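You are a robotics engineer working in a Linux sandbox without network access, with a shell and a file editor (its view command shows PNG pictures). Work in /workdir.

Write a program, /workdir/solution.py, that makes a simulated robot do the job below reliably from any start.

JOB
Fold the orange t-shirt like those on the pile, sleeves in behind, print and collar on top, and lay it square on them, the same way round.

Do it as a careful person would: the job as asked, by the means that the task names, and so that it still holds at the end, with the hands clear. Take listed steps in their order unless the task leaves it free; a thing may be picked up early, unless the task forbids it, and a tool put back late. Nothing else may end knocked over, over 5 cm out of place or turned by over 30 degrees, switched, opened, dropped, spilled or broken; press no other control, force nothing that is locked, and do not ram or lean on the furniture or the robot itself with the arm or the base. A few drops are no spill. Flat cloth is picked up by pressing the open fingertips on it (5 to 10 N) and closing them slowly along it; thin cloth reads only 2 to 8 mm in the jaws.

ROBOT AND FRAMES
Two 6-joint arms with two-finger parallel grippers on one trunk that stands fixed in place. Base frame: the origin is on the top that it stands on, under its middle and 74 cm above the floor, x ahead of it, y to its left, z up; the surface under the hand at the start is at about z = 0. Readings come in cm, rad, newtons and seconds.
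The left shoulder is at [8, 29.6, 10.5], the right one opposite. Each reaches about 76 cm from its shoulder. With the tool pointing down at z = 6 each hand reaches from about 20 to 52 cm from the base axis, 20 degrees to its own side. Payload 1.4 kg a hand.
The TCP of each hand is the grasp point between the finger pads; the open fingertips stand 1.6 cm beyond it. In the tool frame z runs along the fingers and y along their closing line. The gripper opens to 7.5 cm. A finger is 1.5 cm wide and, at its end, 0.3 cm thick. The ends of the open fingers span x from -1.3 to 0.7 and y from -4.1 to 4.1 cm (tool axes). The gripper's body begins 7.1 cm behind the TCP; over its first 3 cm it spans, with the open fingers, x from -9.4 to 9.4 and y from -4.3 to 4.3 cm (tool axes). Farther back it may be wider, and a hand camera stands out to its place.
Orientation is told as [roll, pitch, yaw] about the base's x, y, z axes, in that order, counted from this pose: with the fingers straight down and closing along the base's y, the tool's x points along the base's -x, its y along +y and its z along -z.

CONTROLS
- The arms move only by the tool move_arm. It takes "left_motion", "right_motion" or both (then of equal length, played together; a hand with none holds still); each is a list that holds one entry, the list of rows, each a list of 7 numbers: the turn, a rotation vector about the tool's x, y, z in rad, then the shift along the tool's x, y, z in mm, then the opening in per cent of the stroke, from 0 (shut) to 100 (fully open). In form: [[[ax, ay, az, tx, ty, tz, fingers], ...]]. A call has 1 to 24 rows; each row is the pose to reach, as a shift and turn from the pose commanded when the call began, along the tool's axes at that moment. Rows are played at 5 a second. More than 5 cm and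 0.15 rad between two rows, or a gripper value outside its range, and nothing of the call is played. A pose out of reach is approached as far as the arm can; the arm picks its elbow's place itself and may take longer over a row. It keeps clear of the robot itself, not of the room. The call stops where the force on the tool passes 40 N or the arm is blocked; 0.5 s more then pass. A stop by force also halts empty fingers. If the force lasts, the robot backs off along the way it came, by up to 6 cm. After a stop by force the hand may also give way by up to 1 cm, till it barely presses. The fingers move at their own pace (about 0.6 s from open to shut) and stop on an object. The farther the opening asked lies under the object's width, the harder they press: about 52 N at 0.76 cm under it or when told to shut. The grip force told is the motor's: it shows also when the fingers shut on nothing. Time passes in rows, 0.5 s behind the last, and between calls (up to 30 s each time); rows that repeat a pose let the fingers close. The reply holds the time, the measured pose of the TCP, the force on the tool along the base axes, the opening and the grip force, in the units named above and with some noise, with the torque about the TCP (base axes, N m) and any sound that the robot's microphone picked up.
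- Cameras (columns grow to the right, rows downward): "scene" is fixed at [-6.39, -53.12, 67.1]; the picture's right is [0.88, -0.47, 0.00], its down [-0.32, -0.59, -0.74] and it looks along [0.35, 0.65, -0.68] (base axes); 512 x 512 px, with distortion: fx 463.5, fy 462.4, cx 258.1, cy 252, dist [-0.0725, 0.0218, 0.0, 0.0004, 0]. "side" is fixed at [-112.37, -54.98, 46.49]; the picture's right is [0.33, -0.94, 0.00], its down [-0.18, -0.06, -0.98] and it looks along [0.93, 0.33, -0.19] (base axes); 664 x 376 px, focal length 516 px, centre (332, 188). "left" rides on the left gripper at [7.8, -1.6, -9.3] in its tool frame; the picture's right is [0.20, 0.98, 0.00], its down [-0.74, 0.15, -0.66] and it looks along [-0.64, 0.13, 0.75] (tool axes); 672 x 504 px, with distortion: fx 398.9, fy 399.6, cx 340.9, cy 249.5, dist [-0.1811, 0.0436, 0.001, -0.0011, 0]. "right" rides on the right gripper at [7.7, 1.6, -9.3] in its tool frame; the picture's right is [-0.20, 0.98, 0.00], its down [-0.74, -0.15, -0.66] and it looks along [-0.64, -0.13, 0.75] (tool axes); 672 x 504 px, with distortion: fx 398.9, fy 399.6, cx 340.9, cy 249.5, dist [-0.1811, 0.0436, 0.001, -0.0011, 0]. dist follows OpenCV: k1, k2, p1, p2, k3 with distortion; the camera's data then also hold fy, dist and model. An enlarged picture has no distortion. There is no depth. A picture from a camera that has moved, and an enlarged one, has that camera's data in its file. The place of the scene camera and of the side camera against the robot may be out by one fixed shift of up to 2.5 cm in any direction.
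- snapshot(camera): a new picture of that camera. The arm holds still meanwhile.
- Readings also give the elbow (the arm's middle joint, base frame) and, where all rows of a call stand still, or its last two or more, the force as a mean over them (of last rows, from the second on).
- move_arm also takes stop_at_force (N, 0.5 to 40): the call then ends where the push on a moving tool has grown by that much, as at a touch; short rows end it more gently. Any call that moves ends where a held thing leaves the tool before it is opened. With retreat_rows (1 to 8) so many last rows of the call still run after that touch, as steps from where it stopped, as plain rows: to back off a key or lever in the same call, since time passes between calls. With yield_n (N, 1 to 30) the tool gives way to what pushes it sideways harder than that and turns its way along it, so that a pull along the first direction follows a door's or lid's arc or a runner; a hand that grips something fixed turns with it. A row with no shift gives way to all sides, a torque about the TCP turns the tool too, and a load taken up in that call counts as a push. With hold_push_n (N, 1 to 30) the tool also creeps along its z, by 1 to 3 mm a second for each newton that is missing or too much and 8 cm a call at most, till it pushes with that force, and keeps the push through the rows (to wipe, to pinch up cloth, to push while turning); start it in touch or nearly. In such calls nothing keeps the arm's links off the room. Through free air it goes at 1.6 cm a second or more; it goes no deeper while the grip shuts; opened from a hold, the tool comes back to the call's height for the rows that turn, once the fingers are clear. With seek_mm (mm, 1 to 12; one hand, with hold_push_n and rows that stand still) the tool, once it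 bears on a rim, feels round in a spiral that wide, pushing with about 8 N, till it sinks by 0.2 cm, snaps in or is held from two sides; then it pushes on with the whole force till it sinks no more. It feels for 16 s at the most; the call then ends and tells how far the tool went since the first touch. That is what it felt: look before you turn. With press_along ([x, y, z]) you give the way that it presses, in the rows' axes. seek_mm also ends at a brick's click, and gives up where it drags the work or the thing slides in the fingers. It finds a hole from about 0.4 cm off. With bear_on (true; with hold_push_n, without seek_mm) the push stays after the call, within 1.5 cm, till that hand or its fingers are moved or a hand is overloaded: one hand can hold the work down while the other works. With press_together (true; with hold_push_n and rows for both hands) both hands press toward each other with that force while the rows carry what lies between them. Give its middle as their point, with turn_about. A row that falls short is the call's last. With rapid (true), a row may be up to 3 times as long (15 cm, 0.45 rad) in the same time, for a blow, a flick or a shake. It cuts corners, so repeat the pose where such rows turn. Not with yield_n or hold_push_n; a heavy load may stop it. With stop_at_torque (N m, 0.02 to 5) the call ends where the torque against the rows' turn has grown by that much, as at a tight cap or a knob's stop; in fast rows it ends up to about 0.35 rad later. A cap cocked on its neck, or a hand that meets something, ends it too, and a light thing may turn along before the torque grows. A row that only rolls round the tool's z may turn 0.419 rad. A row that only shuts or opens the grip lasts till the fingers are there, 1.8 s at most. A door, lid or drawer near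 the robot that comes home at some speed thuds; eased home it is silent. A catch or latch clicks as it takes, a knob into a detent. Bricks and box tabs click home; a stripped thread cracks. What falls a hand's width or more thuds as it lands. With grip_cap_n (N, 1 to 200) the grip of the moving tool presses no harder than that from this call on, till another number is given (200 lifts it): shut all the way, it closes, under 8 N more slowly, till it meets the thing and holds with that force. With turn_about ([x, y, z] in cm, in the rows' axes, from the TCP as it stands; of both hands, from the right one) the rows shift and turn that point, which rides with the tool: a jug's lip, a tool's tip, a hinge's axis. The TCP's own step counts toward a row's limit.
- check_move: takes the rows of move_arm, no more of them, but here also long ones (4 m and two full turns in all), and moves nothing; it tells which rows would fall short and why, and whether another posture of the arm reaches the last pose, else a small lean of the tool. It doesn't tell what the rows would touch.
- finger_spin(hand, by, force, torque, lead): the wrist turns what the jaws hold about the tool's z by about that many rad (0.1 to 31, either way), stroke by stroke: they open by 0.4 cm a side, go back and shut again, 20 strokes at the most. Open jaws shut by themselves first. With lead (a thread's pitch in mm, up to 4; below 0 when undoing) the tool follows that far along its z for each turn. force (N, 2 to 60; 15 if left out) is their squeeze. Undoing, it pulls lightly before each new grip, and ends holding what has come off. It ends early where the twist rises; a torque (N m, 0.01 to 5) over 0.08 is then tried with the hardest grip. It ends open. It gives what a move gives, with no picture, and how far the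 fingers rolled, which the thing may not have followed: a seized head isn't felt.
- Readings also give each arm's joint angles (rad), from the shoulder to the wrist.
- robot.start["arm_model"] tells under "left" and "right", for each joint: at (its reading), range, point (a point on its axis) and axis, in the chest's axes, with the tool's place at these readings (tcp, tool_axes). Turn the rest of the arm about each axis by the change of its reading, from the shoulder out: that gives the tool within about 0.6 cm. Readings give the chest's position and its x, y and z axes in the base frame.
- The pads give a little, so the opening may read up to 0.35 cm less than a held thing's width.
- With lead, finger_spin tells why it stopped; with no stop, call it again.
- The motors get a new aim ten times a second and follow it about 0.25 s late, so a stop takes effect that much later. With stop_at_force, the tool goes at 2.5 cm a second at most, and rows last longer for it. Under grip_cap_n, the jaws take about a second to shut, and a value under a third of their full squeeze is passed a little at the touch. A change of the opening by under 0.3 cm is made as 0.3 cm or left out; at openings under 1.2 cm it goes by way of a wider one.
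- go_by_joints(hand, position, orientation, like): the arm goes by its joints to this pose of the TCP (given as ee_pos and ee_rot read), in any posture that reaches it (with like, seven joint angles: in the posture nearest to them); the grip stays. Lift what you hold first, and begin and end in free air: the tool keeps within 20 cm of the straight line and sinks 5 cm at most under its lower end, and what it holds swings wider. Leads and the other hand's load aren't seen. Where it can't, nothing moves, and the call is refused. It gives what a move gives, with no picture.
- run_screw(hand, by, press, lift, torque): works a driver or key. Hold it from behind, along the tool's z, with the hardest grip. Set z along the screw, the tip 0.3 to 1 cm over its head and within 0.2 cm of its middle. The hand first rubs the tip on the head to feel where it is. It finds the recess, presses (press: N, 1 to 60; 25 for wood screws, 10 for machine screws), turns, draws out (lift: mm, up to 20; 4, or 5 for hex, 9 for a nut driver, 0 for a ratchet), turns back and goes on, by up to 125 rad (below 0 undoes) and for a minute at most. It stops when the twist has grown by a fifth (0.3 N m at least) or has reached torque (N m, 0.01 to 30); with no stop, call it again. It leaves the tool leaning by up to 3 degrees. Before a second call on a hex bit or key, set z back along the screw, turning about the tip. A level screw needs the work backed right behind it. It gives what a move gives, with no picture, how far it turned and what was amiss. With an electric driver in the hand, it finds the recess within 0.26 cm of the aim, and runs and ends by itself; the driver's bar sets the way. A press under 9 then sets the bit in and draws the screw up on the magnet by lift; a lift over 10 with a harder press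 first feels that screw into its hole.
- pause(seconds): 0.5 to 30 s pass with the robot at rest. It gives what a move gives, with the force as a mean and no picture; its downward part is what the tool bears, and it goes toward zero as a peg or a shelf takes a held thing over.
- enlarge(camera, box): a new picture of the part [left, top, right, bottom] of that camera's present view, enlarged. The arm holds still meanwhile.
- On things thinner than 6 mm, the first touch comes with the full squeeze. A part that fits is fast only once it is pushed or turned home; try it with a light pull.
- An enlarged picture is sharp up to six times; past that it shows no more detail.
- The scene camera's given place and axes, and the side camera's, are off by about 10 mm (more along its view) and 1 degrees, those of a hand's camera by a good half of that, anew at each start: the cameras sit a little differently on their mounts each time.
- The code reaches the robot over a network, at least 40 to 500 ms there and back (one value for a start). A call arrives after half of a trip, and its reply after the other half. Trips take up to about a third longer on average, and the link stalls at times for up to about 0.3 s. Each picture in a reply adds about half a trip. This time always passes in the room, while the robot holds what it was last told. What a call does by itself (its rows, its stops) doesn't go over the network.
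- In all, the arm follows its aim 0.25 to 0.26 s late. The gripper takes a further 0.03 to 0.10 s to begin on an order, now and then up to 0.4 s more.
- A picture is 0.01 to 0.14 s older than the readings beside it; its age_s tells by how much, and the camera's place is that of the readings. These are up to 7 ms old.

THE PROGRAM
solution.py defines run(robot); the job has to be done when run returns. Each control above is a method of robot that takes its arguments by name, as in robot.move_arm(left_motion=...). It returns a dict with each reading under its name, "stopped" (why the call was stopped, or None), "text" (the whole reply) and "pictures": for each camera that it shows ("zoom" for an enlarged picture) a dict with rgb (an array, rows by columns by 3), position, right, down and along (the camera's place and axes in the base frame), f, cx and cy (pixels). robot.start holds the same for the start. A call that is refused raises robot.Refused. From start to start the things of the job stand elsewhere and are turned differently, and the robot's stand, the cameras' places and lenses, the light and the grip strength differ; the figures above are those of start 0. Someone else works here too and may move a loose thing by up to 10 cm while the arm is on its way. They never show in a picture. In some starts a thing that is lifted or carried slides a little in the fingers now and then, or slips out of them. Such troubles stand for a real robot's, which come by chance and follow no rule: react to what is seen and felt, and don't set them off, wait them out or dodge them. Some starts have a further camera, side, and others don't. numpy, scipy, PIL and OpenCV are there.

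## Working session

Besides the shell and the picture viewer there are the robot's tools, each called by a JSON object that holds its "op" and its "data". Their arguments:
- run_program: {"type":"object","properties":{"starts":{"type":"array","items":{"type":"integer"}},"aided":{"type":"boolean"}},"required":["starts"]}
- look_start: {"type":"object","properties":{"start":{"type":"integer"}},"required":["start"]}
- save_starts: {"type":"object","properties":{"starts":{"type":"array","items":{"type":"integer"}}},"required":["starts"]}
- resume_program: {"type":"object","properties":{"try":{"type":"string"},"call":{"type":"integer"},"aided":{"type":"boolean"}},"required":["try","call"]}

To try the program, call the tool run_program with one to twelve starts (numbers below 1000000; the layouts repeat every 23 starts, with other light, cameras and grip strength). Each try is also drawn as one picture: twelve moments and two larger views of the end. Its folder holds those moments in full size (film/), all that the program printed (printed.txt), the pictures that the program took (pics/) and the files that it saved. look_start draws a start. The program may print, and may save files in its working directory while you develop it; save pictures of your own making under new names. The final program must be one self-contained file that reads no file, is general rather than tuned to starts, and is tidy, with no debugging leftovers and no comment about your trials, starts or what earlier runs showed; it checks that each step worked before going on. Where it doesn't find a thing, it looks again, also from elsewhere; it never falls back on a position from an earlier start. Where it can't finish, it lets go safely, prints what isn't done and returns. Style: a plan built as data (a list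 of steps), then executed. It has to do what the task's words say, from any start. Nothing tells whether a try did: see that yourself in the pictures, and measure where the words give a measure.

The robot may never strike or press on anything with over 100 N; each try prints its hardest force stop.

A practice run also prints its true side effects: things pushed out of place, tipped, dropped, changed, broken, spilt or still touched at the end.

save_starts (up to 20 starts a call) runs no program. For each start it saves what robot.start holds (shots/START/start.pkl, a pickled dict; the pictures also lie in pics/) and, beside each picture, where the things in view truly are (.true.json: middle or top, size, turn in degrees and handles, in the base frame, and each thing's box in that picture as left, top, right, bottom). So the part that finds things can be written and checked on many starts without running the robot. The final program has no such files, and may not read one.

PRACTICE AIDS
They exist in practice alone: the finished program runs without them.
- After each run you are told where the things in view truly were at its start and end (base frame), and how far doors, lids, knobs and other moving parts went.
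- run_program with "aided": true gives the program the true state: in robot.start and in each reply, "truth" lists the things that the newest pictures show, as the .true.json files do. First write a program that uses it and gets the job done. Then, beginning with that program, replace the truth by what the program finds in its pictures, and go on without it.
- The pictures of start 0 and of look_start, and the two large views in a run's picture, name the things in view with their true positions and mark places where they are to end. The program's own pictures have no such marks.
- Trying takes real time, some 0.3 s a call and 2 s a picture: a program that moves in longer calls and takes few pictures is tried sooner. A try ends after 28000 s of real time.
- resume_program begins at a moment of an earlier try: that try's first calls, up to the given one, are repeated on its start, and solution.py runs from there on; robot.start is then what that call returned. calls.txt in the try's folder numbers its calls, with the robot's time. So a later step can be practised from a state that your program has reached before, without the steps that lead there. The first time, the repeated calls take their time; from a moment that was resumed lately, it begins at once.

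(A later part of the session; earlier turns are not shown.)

```bash
cd /workdir && cat src/p3_pictures.py src/p4_survey.py src/p5_eyes.py
```

```text
# ---------------------------------------------------------------- pictures

def gripper_outline(hand):
    """Where the open gripper stands in its camera's picture, in units of the focal length."""
    outline = np.array([[-0.30, -0.23], [-0.19, -0.21], [-0.31, 0.46], [0.13, 0.40], [0.19, -0.11],
                        [0.33, -0.13], [0.72, 0.36], [0.86, 0.70], [0.86, 1.3], [-0.90, 1.3],
                        [-0.95, 0.33], [-0.50, -0.03]])
    return outline * [SIDE[hand], 1.0]


def inside(polygon, points):
    """Which of the points lie in a polygon."""
    result = np.zeros(points.shape[:-1], bool)
    x, y = points[..., 0], points[..., 1]
    for (x0, y0), (x1, y1) in zip(polygon, np.roll(polygon, 1, 0)):
        if y0 != y1:
            result ^= ((y0 > y) != (y1 > y)) & (x < x0 + (y - y0) * (x1 - x0) / (y1 - y0))
    return result


def disc(radius):
    return cv2.getStructuringElement(cv2.MORPH_ELLIPSE, (2 * int(radius) + 1,) * 2)


def grown(mask, radius):
    return cv2.dilate(mask.astype(np.uint8), disc(radius)) > 0


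def shrunk(mask, radius):
    return cv2.erode(mask.astype(np.uint8), disc(radius)) > 0


def blobs(mask, smallest):
    """The connected parts of a mask that have so many cells, the largest first."""
    labels, _ = ndimage.label(mask)
    sizes = np.bincount(labels.ravel())[1:]
    return [labels == index + 1 for index in np.argsort(-sizes) if sizes[index] >= smallest]


class Grid:
    """A square of cells on the table: rows along x, columns along y."""

    def __init__(self, centre, radius, cell):
        self.cell, self.corner = cell, np.asarray(centre, float)[:2] - radius
        steps = np.arange(0, 2 * radius, cell)
        self.points = self.corner + np.stack(np.meshgrid(steps, steps, indexing="ij"), -1)

    def read(self, field, points):
        places = np.moveaxis((np.asarray(points)[..., :2] - self.corner) / self.cell, -1, 0)
        return ndimage.map_coordinates(field, places.reshape(2, -1), order=1,
                                       mode="nearest").reshape(places.shape[1:])


class View:
    """A picture, where it was taken from, and what in it is cloth and what is robot."""

    def __init__(self, picture, camera, joints):
        self.rgb, self.camera, self.joints = picture["rgb"], camera, joints
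        self.place = np.array(picture["position"], float)
        self.frame = np.stack([picture["right"], picture["down"], picture["along"]], 1)
        self.focal = np.array([picture["f"], picture.get("fy", picture["f"])])
        self.middle = np.array([picture["cx"], picture["cy"]])
        self.lens = np.array(picture.get("dist", np.zeros(5)), float)

    def straighten(self, pixels):
        """Pixels as directions in the camera's axes, at a depth of one."""
        bent = flat = (pixels - self.middle) / self.focal
        for _ in range(12):
            flat = flat + bent - self.bend(flat)
        return at_height(flat, 1.0)

    def bend(self, flat):
        square = np.minimum((flat ** 2).sum(-1, keepdims=True), 3.0)
        k1, k2, p1, p2 = self.lens[:4]
        return flat * (1 + k1 * square + k2 * square ** 2 + 2 * (flat @ [p2, p1])[..., None]) + square * [p2, p1]

    def pixels(self, points):
        seen = (points - self.place) @ self.frame
        return self.bend(seen[..., :2] / np.maximum(seen[..., 2:], 1e-2)) * self.focal + self.middle

    def rays(self, pixels):
        return unit(self.straighten(pixels)) @ self.frame.T

    def sort_pixels(self, balls, radii):
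        """Tell cloth, table and wall apart, leaving out the robot, which is given as balls."""
        rows, columns = self.rgb.shape[:2]
        flat = self.straighten(np.stack(np.meshgrid(np.arange(1.5, columns, 4), np.arange(1.5, rows, 4)), -1))
        rays, toward = unit(flat) @ self.frame.T, balls - self.place

        def full(mask):
            return cv2.resize(mask.astype(np.uint8), (columns, rows), interpolation=cv2.INTER_NEAREST) > 0

        robot = full((rays @ toward.T > np.sqrt(np.maximum((toward ** 2).sum(1) - radii ** 2, 1.0))).any(-1))
        red, green, blue = np.moveaxis(cv2.GaussianBlur(self.rgb.astype(np.float32), (0, 0), 1.0) + 2, -1, 0)
        orange = (red > 1.55 * green) & (red > 1.9 * blue) & (red > blue + 22)
        light = np.percentile(green[~orange][::7], 85) if (~orange).any() else 255.0
        if self.camera in HANDS:
            fingers = inside(gripper_outline(self.camera), flat[..., :2])
            fingers = full(shrunk(fingers, 7)) | grown(full(grown(fingers, 8)) & (red < np.where(orange, 0.25, 0.55) * light), 4)
            robot, orange = robot | fingers, orange & ~fingers
        self.cloth = grown(shrunk(orange, 1), 1)
        self.clear = ~robot | self.cloth
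        self.green, self.warmth = green, np.log(np.sqrt(red * green) / blue)

    def from_above(self, image, grid, height=0.0):
        """An image of this picture's size as it falls on a level plane."""
        pixels = np.clip(self.pixels(at_height(grid.points, height)), -9, 9999).astype(np.float32)
        return cv2.remap(image.astype(np.float32), pixels, None, cv2.INTER_LINEAR)

    def steepness(self, grid):
        """How far this view can be trusted for each cell: the more, the steeper and nearer it is."""
        distance = np.linalg.norm(at_height(grid.points, 0.0) - self.place, axis=-1)
        return (self.place[2] / distance) ** 4 * 50 / distance


# ---------------------------------------------------------------- what the pictures tell of the room

def best_line(points, votes, angles):
    """The line, as (normal, offset), that has the largest sum of votes beyond it, and that sum."""
    best = (None, 0.0)
    for normal in heading(angles):
        along = points @ normal
        beyond = np.bincount((2 * np.maximum(along, 0)).astype(int), votes, 40)[::-1].cumsum()[::-1]
        index = 8 + beyond[8:].argmax()
        if beyond[index] > best[1]:
            best = (normal, index / 2), beyond[index]
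    return best


def find_table(views):
    """The wall, which is of a warmer colour than the table, and the table's other edges."""
    grid = Grid((15, 0), 90, 1.0)
    table, wall, seen = np.zeros((3,) + grid.points.shape[:2])
    home = np.linalg.norm(grid.points - [18, -8], axis=-1) < 42
    for camera in {view.camera for view in views}:
        weight, green, warmth = np.swapaxes([
            [(view.from_above(view.clear & ~grown(ndimage.binary_fill_holes(view.cloth), 12), grid) > 0.9)
             * view.steepness(grid) ** 0.4, view.from_above(view.green, grid), view.from_above(view.warmth, grid)]
            for view in views if view.camera == camera], 0, 1)
        sample = home & (weight > 0)
        if sample.sum() > 20:
            bright = green > 0.55 * np.percentile(green[sample], 70)
            warm = np.clip((warmth - np.percentile(warmth[sample & bright], 30) - 0.05) / 0.06, 0, 1)
            table += (weight * bright * (1 - warm)).sum(0)
            wall += (weight * bright * warm).sum(0)
            seen += weight.sum(0)
    known = (seen > 0) & (np.linalg.norm(grid.points - [15, 0], axis=-1) < 90)
    points, table, wall, seen = grid.points[known], table[known], wall[known], seen[known]
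    line, support = best_line(points, wall - table, np.radians(np.arange(-120, 121)))
    if support < 30:
        return [], []
    edges = [best_line(points, (seen - 2 * table) * (points @ line[0] < line[1]),
                       bearing(line[0]) + np.radians(turn + np.arange(-2, 3))) for turn in (90, 180, 270)]
    return [line], [edge for edge, support in edges if support > 15]


def skew(v):
    return np.cross(v[..., None, :], -np.eye(3))


def feature_tracks(views):
    """Spots of the scene that three or more views show: their directions by spot and view."""
    sift, equalize = cv2.SIFT_create(900, contrastThreshold=0.02), cv2.createCLAHE(2.0, (4, 4))
    spots = []
    for view in views:
        grey = equalize.apply(cv2.GaussianBlur(np.ascontiguousarray(view.rgb[..., 0]), (0, 0), 0.8))
        keys, codes = sift.detectAndCompute(grey, (grown(view.cloth, 12) & shrunk(view.clear, 6)).astype(np.uint8))
        pixels = np.array([key.pt for key in keys]).reshape(-1, 2)
        codes = np.zeros((0, 128)) if codes is None else np.sqrt(codes / codes.sum(1, keepdims=True))
        rays = view.rays(pixels)
        spots.append((view.straighten(pixels)[:, :2], codes,
                      view.place + rays * (3.0 - view.place[2]) / np.minimum(rays[:, 2:], -0.01)))
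    pairs = []
    for (i, (flat, codes, ground)), (j, (flat_j, codes_j, ground_j)) in itertools.combinations(enumerate(spots), 2):
        if min(len(flat), len(flat_j)) < 10:
            continue
        unlike = np.sqrt(np.abs(2 - 2 * codes @ codes_j.T))
        unlike[np.linalg.norm(ground[:, None] - ground_j, axis=-1) > 10] = 1.0
        mate, nearest = unlike.argmin(1), np.partition(unlike, 1, axis=1)
        own = np.flatnonzero((nearest[:, 0] < np.minimum(0.85 * nearest[:, 1], 0.45))
                             & (unlike.argmin(0)[mate] == np.arange(len(mate))))
        if len(own) >= 10:
            agree = cv2.findHomography(flat[own], flat_j[mate[own]], cv2.RANSAC, 0.025)[1].ravel() > 0
            if agree.sum() >= 9:
                pairs.append([((i, a), (j, mate[a])) for a in own[agree]])
    tracks = {}
    for first, second in itertools.chain(*sorted(pairs, key=len, reverse=True)):
        track, other = (tracks.setdefault(key, dict([key])) for key in (first, second))
        if not track.keys() & other.keys():
            track.update(other)
            tracks.update(dict.fromkeys(other.items(), track))
    tracks = [track for track in {id(track): track for track in tracks.values()}.values() if len(track) > 2]
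    directions, seen = np.zeros((len(tracks), len(views), 2)), np.zeros((len(tracks), len(views)), bool)
    points = np.zeros((len(tracks), 3))
    for row, track in enumerate(tracks):
        for i, a in track.items():
            directions[row, i], seen[row, i] = spots[i][0][a], True
            points[row] += spots[i][2][a] / len(track)
    return directions, seen, points


ERROR_SPREAD = np.array([0.02, 0.008, 0.008, 0.045, 0.035, 0.035, 0.55, 0.35, 0.55, 0.007, 0.007, 0.007])
VIEW_SPREAD = np.array([0.1, 0.1, 0.1, 0.003, 0.003, 0.003])


def find_errors(views):
    """Bundle adjustment: for each hand, by how much its joints and its camera's mount are misread.

    Also tells how ill the views fit that: about one if all is well."""
    directions, seen, points = feature_tracks(views)
    if len(points) < 20:
        return dict.fromkeys(HANDS, np.zeros(12)), np.inf
    effect = np.zeros((len(views), 6, 2, 12))
    for index, view in enumerate(views):
        joints, columns = view.joints[view.camera], effect[index, :, HANDS.index(view.camera)]
        position, axes = pose_of(view.camera, joints)
        positions, turned = pose_of(view.camera, joints + 1e-4 * np.eye(6))
        turns = Rotation.from_matrix(turned @ axes.T).as_rotvec()
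        columns[:, :6] = np.c_[positions - position + np.cross(turns, view.place - position), turns].T / 1e-4
        columns[:3, 6:9] = columns[3:, 9:] = axes
    effect, variance = effect.reshape(-1, 24), np.tile(ERROR_SPREAD, 2) ** 2
    prior = np.linalg.inv(effect * variance @ effect.T + np.diag(np.tile(VIEW_SPREAD, len(views)) ** 2))
    shifts = np.zeros((len(views), 6))
    for noise in np.geomspace(0.08, 0.003, 22):
        frames = Rotation.from_rotvec(shifts[:, 3:]).as_matrix() @ [view.frame for view in views]
        toward = points[:, None] - [view.place for view in views] - shifts[:, :3]
        local = np.einsum("tvi,vij->tvj", toward, frames)
        flat = local[..., :2] / local[..., 2:]
        miss = flat - directions
        weight = seen / np.sqrt(noise ** 2 + (miss ** 2).sum(-1))
        by_point = np.swapaxes(frames[..., :2] - frames[..., 2:] * flat[:, :, None], -1, -2)
        by_point *= (weight / local[..., 2])[..., None, None]
        by_view = np.concatenate([-by_point, by_point @ skew(toward)], -1)
        miss *= weight[..., None]
        inverse = np.linalg.inv(np.einsum("tvki,tvkj->tij", by_point, by_point) + 0.01 * np.eye(3))
        link = np.einsum("tvki,tvkj->tvij", by_view, by_point).reshape(len(points), -1, 3)
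        pull = np.einsum("tvki,tvk->ti", by_point, miss)
        matrix = (linalg.block_diag(*np.einsum("tvki,tvkj->vij", by_view, by_view))
                  - np.tensordot(link @ inverse, link, ([0, 2], [0, 2])))
        slope = np.einsum("tvki,tvk->vi", by_view, miss).ravel() - np.einsum("tij,tj->i", link @ inverse, pull)
        step = -np.linalg.solve(matrix + prior, slope + prior @ shifts.ravel())
        shifts += step.reshape(-1, 6)
        points -= np.clip(np.einsum("tij,tj->ti", inverse, pull + step @ link), -3, 3)
    errors = variance * (effect.T @ prior @ shifts.ravel())
    fitted = (seen & (np.linalg.norm(flat - directions, axis=-1) < 0.006)).sum(0) >= 12
    if min(sum(fit for fit, view in zip(fitted, views) if view.camera == hand) for hand in HANDS) < 4:
        return dict(zip(HANDS, errors.reshape(2, 12))), np.inf
    return dict(zip(HANDS, errors.reshape(2, 12))), shifts.ravel() @ prior @ shifts.ravel() / (4 * fitted.sum())


def cloth_map(views, grid, height):
    """How surely each cell is cloth (0 to 1), and which cells any of the views shows."""
    cloth, seen = np.zeros((2,) + grid.points.shape[:2])
    for view in views:
        weight = view.steepness(grid) * (view.from_above(shrunk(view.clear, 2), grid, height) > 0.99)
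        cloth += weight * view.from_above(view.cloth, grid, height)
        seen += weight
    return cloth / np.maximum(seen, 1e-9), seen > 0.03


class Pile:
    """The folded shirts: their middle, the bearing of their collars, their size and height."""

    def __init__(self, centre, collar, size, top):
        self.centre, self.collar, self.size, self.top = centre, collar, size, top
        self.axes = heading(np.array([collar - np.pi / 2, collar]))

    def distance(self, points):
        beyond = np.abs((points - self.centre) @ self.axes.T) - self.size / 2
        return np.linalg.norm(np.maximum(beyond, 0), axis=-1) + np.minimum(beyond.max(-1), 0)


def find_pile(views, grid, top=4.0):
    """The rectangle of cloth that bears the round print, with the lettering at its folded end."""
    cloth, seen = cloth_map(views, grid, top - 1.0)
    solid = ndimage.binary_fill_holes(shrunk(grown(cloth > 0.5, 1.5 / grid.cell), 1.5 / grid.cell))
    for core in blobs(shrunk(solid, 6 / grid.cell), 20 / grid.cell ** 2):
        mask = solid & grown(core, 8 / grid.cell)
        points = grid.points[mask]
        axes = heading(np.radians(np.arange(0, 180, 0.5)))
        low, high = np.percentile(points @ axes.T, [2, 98], axis=0)
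        first = ((high - low)[:180] * (high - low)[180:]).argmin()
        sides = [first, first + 180]
        centre, size = (low + high)[sides] / 2 @ axes[sides], (high - low)[sides] / 0.96
        prints = blobs(shrunk(mask, 0.8 / grid.cell) & seen & (cloth < 0.5), 0.5 / grid.cell ** 2)
        if (mask.sum() * grid.cell ** 2 < 0.88 * size.prod() or len(prints) < 2
                or prints[0].sum() * grid.cell ** 2 < 25 or seen[grown(mask, 1 / grid.cell) & ~mask].mean() < 0.85):
            continue
        turns = bearing(axes[first]) + np.arange(4) * np.pi / 2
        quarter = (heading(turns) @ (grid.points[np.any(prints[1:], 0)].mean(0) - centre)).argmin()
        return Pile(centre, wrap(turns[quarter]), size if quarter % 2 else size[::-1],
                    print_height(views, grid.points[prints[0]].mean(0), top))
    return None


def print_height(views, middle, guess):
    """The height at which the views agree best on the print around a point."""
    grid, heights, scores = Grid(middle, 6, 0.3), guess + np.arange(-3, 6, 0.2), []
    views = [view for view in views if view.from_above(view.clear, grid, guess).mean() > 0.97]
    if len(views) < 2 or np.ptp([unit(view.place - at_height(middle, guess)) for view in views], axis=0).max() < 0.25:
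        return guess
    for height in heights:
        scores.append(np.var([view.from_above(view.cloth, grid, height) for view in views], axis=0).mean())
    return heights[np.argmin(scores)]


class Outline:
    """The loose shirt as seen from above."""

    def __init__(self, views, grid, pile):
        self.views, self.grid = views, grid
        cloth, seen = cloth_map(views, grid, 0.4)
        if pile:
            cloth *= pile.distance(grid.points) > 1.5
        nearest = ndimage.distance_transform_edt(~seen, return_indices=True)
        cloth = (cloth[tuple(nearest[1])] > 0.5) & (nearest[0] * grid.cell < 6)
        parts = blobs(ndimage.binary_fill_holes(grown(shrunk(cloth, 1), 1)), 150 / grid.cell ** 2)
        if not parts:
            raise Failure("the shirt is not to be seen")
        self.mask = parts[0]
        self.print = self.mask & seen & ~cloth
        self.area, self.centre = self.mask.sum() * grid.cell ** 2, grid.points[self.mask].mean(0)
        self.depth = grid.cell * (ndimage.distance_transform_edt(self.mask)
                                  - ndimage.distance_transform_edt(~self.mask))
        self.outward = -unit(np.stack(np.gradient(ndimage.gaussian_filter(self.depth, 0.6 / grid.cell)), -1) + 1e-9)
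        rim = max(cv2.findContours(self.mask.astype(np.uint8), cv2.RETR_EXTERNAL, cv2.CHAIN_APPROX_NONE)[0], key=len)
        self.rim = grid.points[rim[:, 0, 1], rim[:, 0, 0]]
        self.unseen = self.rim[~shrunk(seen, 2)[rim[:, 0, 1], rim[:, 0, 0]]]

    def inward(self, point, radius=5.0):
        """The way from a point of the rim into the cloth."""
        points = self.grid.points[self.mask]
        distance = np.linalg.norm(points - point, axis=1)
        return unit(points[distance < distance.min() + radius].mean(0) - point)


def ring(centre, radius):
    around = heading(np.arange(12) * np.pi / 6)
    return centre + radius * np.concatenate([around, 0.5 * around[::2]])


class Eyes:
    """Points the hands' cameras and takes pictures."""

    def __init__(self, robot, arms):
        self.robot, self.arms = robot, arms
        self.mount, self.stations = {}, {}
        self.mount_error = dict.fromkeys(HANDS, np.zeros(6))
        for hand in HANDS:
            view = View(robot.start["pictures"][hand], hand, None)
            position, axes = arms.read_pose(hand)
            self.mount[hand] = axes.T @ (view.place - position), axes.T @ view.frame
            joints = arms.random.uniform([-2.45, -0.7, 0.6, 0.0, -1.2, -1.95], [2.45, 1.0, 2.4, 1.44, 1.2, 1.95], (90000, 6))
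            place, frame = self.camera_at(hand, joints)
            good = (SIDE[hand] * joints[:, 0] > -1.45) & (frame[:, 2, 2] < -0.6) & (pose_of(hand, joints)[0][:, 2] > 15)
            self.stations[hand] = joints[good], place[good], frame[good]

    def camera_at(self, hand, joints):
        position, axes = pose_of(hand, joints)
        error = self.mount_error[hand]
        return (position + axes @ (self.mount[hand][0] + error[:3]),
                axes @ Rotation.from_rotvec(error[3:]).as_matrix() @ self.mount[hand][1])

    def take(self, cameras):
        """Views from cameras, once the arms have come to rest."""
        self.arms.reading = self.robot.pause(seconds=0.6)
        return [self.view_from(camera) for camera in cameras]

    def view_from(self, camera):
        joints = {hand: self.arms.measured_joints(hand) for hand in HANDS}
        view = View(self.robot.snapshot(camera=camera)["pictures"][camera], camera, joints)
        if camera in HANDS:
            axes = view.frame @ self.mount[camera][1].T
            joints[camera] = (joints_for(camera, view.place - axes @ self.mount[camera][0], axes)[0]
                              + self.arms.misread[camera])
            view.place, view.frame = self.camera_at(camera, joints[camera])
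        own = {hand: len(HAND_BALLS) if hand == camera else 0 for hand in HANDS}
        view.sort_pixels(np.concatenate([balls_of(hand, joints[hand])[own[hand]:] for hand in HANDS] + [TRUNK_BALLS[:, :3]]),
                         np.concatenate([RADII[own[hand]:] + 1.0 for hand in HANDS] + [TRUNK_BALLS[:, 3]]))
        return view

    def correct(self, errors, views):
        """Allow for the errors that were found, from now on and in views taken before."""
        for hand, error in errors.items():
            self.arms.misread[hand] = self.arms.misread[hand] + error[:6]
            self.arms.joints[hand] = self.arms.joints[hand] + error[:6]
            self.mount_error[hand] = self.mount_error[hand] + error[6:]
            for view in views:
                view.joints[hand] = view.joints[hand] + error[:6]
                if view.camera == hand:
                    view.place, view.frame = self.camera_at(hand, view.joints[hand])

    def viewpoints(self, hand, points, distance, weights=None, other=None):
        """Joint angles from which a camera sees points steeply and past the robot, the best first.

        With them come their costs and the points that are hidden from each."""
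        joints, place, frame = self.stations[hand]
        points = at_height(points, 0.0)
        weights = np.ones(len(points)) if weights is None else weights
        toward = np.average(points, 0, weights) - place
        ray = unit(toward)
        cost = (4.0 * (1 + ray[:, 2]) + 2.0 * (np.linalg.norm(toward, axis=1) / distance - 1) ** 2
                + 0.05 * np.linalg.norm((joints - self.arms.joints[hand]) * TRAVEL_WEIGHTS, axis=1)
                + 9.0 * ((ray * frame[:, :, 2]).sum(1) < 0.85))
        best = np.argsort(cost)[:1200]
        joints, place, frame, cost = joints[best], place[best], frame[best], cost[best]
        seen = (points - place[:, None]) @ frame
        seen = seen[..., :2] / np.maximum(seen[..., 2:], 1e-3)
        balls = balls_of(hand, joints)
        hidden = (inside(gripper_outline(hand), seen) | (np.abs(seen) > [0.88, 0.62]).any(-1)
                  | shaded(place, points, balls[:, -8:], RADII[-8:])
                  | shaded(place, points, TRUNK_BALLS[:, :3], TRUNK_BALLS[:, 3] - 1.5))
        if other is not None:
            others = balls_of(OTHER[hand], other)
            hidden |= shaded(place, points, others, RADII)
            cost += (np.maximum(5.0 - gap(balls, RADII, others, RADII), 0)
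                     + 3.0 * shaded(self.camera_at(OTHER[hand], other)[0], points, balls, RADII).mean(1))
        cost += 3.0 * np.average(hidden, 1, weights) + self.arms.room.crowding(balls, 10.0, 2.5)
        order = np.argsort(cost)
        return joints[order], cost[order], hidden[order]

    def visit(self, hand, joints, points):
        """Take a picture from joint angles, with the other arm out of the way."""
        self.arms.make_way(OTHER[hand], np.concatenate([balls_of(hand, joints), at_height(points, 15.0)]),
                           np.concatenate([RADII + 3.0, np.zeros(len(points))]))
        self.arms.travel({hand: joints}, {hand: STROKE})
        return self.take([hand])[0]

    def look_at(self, hand, points, distance=42.0):
        return self.visit(hand, self.viewpoints(hand, points, distance)[0][0], points)

    def look_around(self, hand, points, count, distance=38.0):
        """Pictures of the same points from postures that differ as much as they can."""
        joints, cost, _ = self.viewpoints(hand, points, distance)
        chosen = [joints[0]]
        while len(chosen) < count:
            apart = np.linalg.norm((joints[:, None] - chosen) * [1, 1.5, 1.5, 1, 1.5, 0.8], axis=-1).min(1)
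            chosen.append(joints[(cost - np.minimum(apart, 2.0)).argmin()])
        views = []
        while chosen:
            chosen.sort(key=lambda posture: -np.linalg.norm(posture - self.arms.joints[hand]))
            views.append(self.visit(hand, chosen.pop(), points))
        return views

    def overlook(self, points):
        """Pictures from both hands that show points between them."""
        plans = []
        for hand in HANDS:
            joints, cost, hidden = self.viewpoints(hand, points, 50.0)
            apart = np.linalg.norm(balls_of(hand, joints)[..., :2] - ARM_BASE[OTHER[hand]], axis=-1).min(1)
            first = (cost - 0.03 * apart).argmin()
            second, more, _ = self.viewpoints(OTHER[hand], points, 50.0, 0.15 + hidden[first], joints[first])
            plans.append((cost[first] + more[0], {hand: joints[first], OTHER[hand]: second[0]}))
        self.arms.travel(min(plans, key=lambda plan: plan[0])[1], dict.fromkeys(HANDS, STROKE))
        return self.take(HANDS)

    def outline(self, expected):
        """Look at the shirt, expected around some points, till all its rim has been seen."""
        views = []
        for _ in range(3):
            views += self.overlook(expected)
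            shirt = Outline(views, Grid((28, 0), 58, 0.25), self.arms.room.pile)
            if len(shirt.unseen) < 12:
                break
            expected = shirt.unseen[::len(shirt.unseen) // 10]
            expected = np.concatenate([expected + step for step in 3.0 * heading(np.arange(3) * 2.1)])
        return shirt


def shaded(place, points, balls, radii):
    """Which points lie behind balls, seen from a place; either may come as many at once."""
    rays, toward = unit(points - place[..., None, :]), balls - place[..., None, :]
    reach = np.sqrt(np.maximum((toward ** 2).sum(-1) - (radii + 1.5) ** 2, 1.0))
    return (rays @ np.swapaxes(toward, -1, -2) > reach[..., None, :]).any(-1)


def survey(arms, eyes):
    """Find the wall, the table's edges, the errors of the readings, the pile and the shirt."""
    room, grid = arms.room, Grid((15, -5), 75, 0.5)

    def measure_room(margin):
        walls, room.edges = find_table(views)
        room.walls = [(normal, offset - margin) for normal, offset in walls]

    def cloth_patches():
        cloth = cloth_map(views, grid, 3.0)[0] > 0.5
        return [grid.points[part] for part in blobs(cloth & (room.clearance(grid.points) > 0), 40 / grid.cell ** 2)]

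    def nearest_hand(point):
        return min(HANDS, key=lambda hand: np.linalg.norm(point - ARM_BASE[hand]))

    views = eyes.take(("scene",) + HANDS)
    for roll in (-0.6, 0.6):
        arms.play({hand: [np.array([arms.joints[hand][0], -0.35, 1.6, 1.4, 0.0, roll])] for hand in HANDS})
        views += eyes.take(HANDS)
    measure_room(4.0)
    views += eyes.overlook(ring(np.array([20.0, 0.0]), 26.0))
    measure_room(4.0)
    patches = cloth_patches()
    if not patches:
        raise Failure("there is no shirt on the table")
    middle = min((patch.mean(0) for patch in patches), key=lambda point: np.linalg.norm(point - [15, 0]))
    for distance in (38.0, 44.0, 33.0):
        sample = [view for hand in HANDS for view in eyes.look_around(hand, ring(middle, 12.0), 7, distance)]
        errors, misfit = find_errors(sample)
        if misfit < 4.0:
            break
    else:
        raise Failure("the cameras' pictures do not agree")
    views = views[1:] + sample
    eyes.correct(errors, views)
    spots = [middle + [20, 0]] + [base + 30 * way for base in ARM_BASE.values() for way in heading(np.arange(8) * np.pi / 4)]
    while not room.pile:
        measure_room(0.0)
        cloth, seen = cloth_map(views, grid, 3.0)
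        wanted = (room.clearance(grid.points) > 3) * (~seen + 3.0 * (cloth > 0.5) * (np.linalg.norm(grid.points - middle, axis=-1) > 18))
        spots.sort(key=lambda spot: wanted[np.linalg.norm(grid.points - spot, axis=-1) < 18].sum())
        if not spots:
            raise Failure("there is no pile of folded shirts")
        spot = spots.pop()
        near = np.linalg.norm(grid.points - spot, axis=-1) < 25
        spot = np.average(grid.points[near], 0, wanted[near] + 1e-6)
        views += eyes.look_around(nearest_hand(spot), ring(spot, 18.0), 2, 46.0)
        room.pile = find_pile(views, grid)
    measure_room(0.0)
    return middle, views
```

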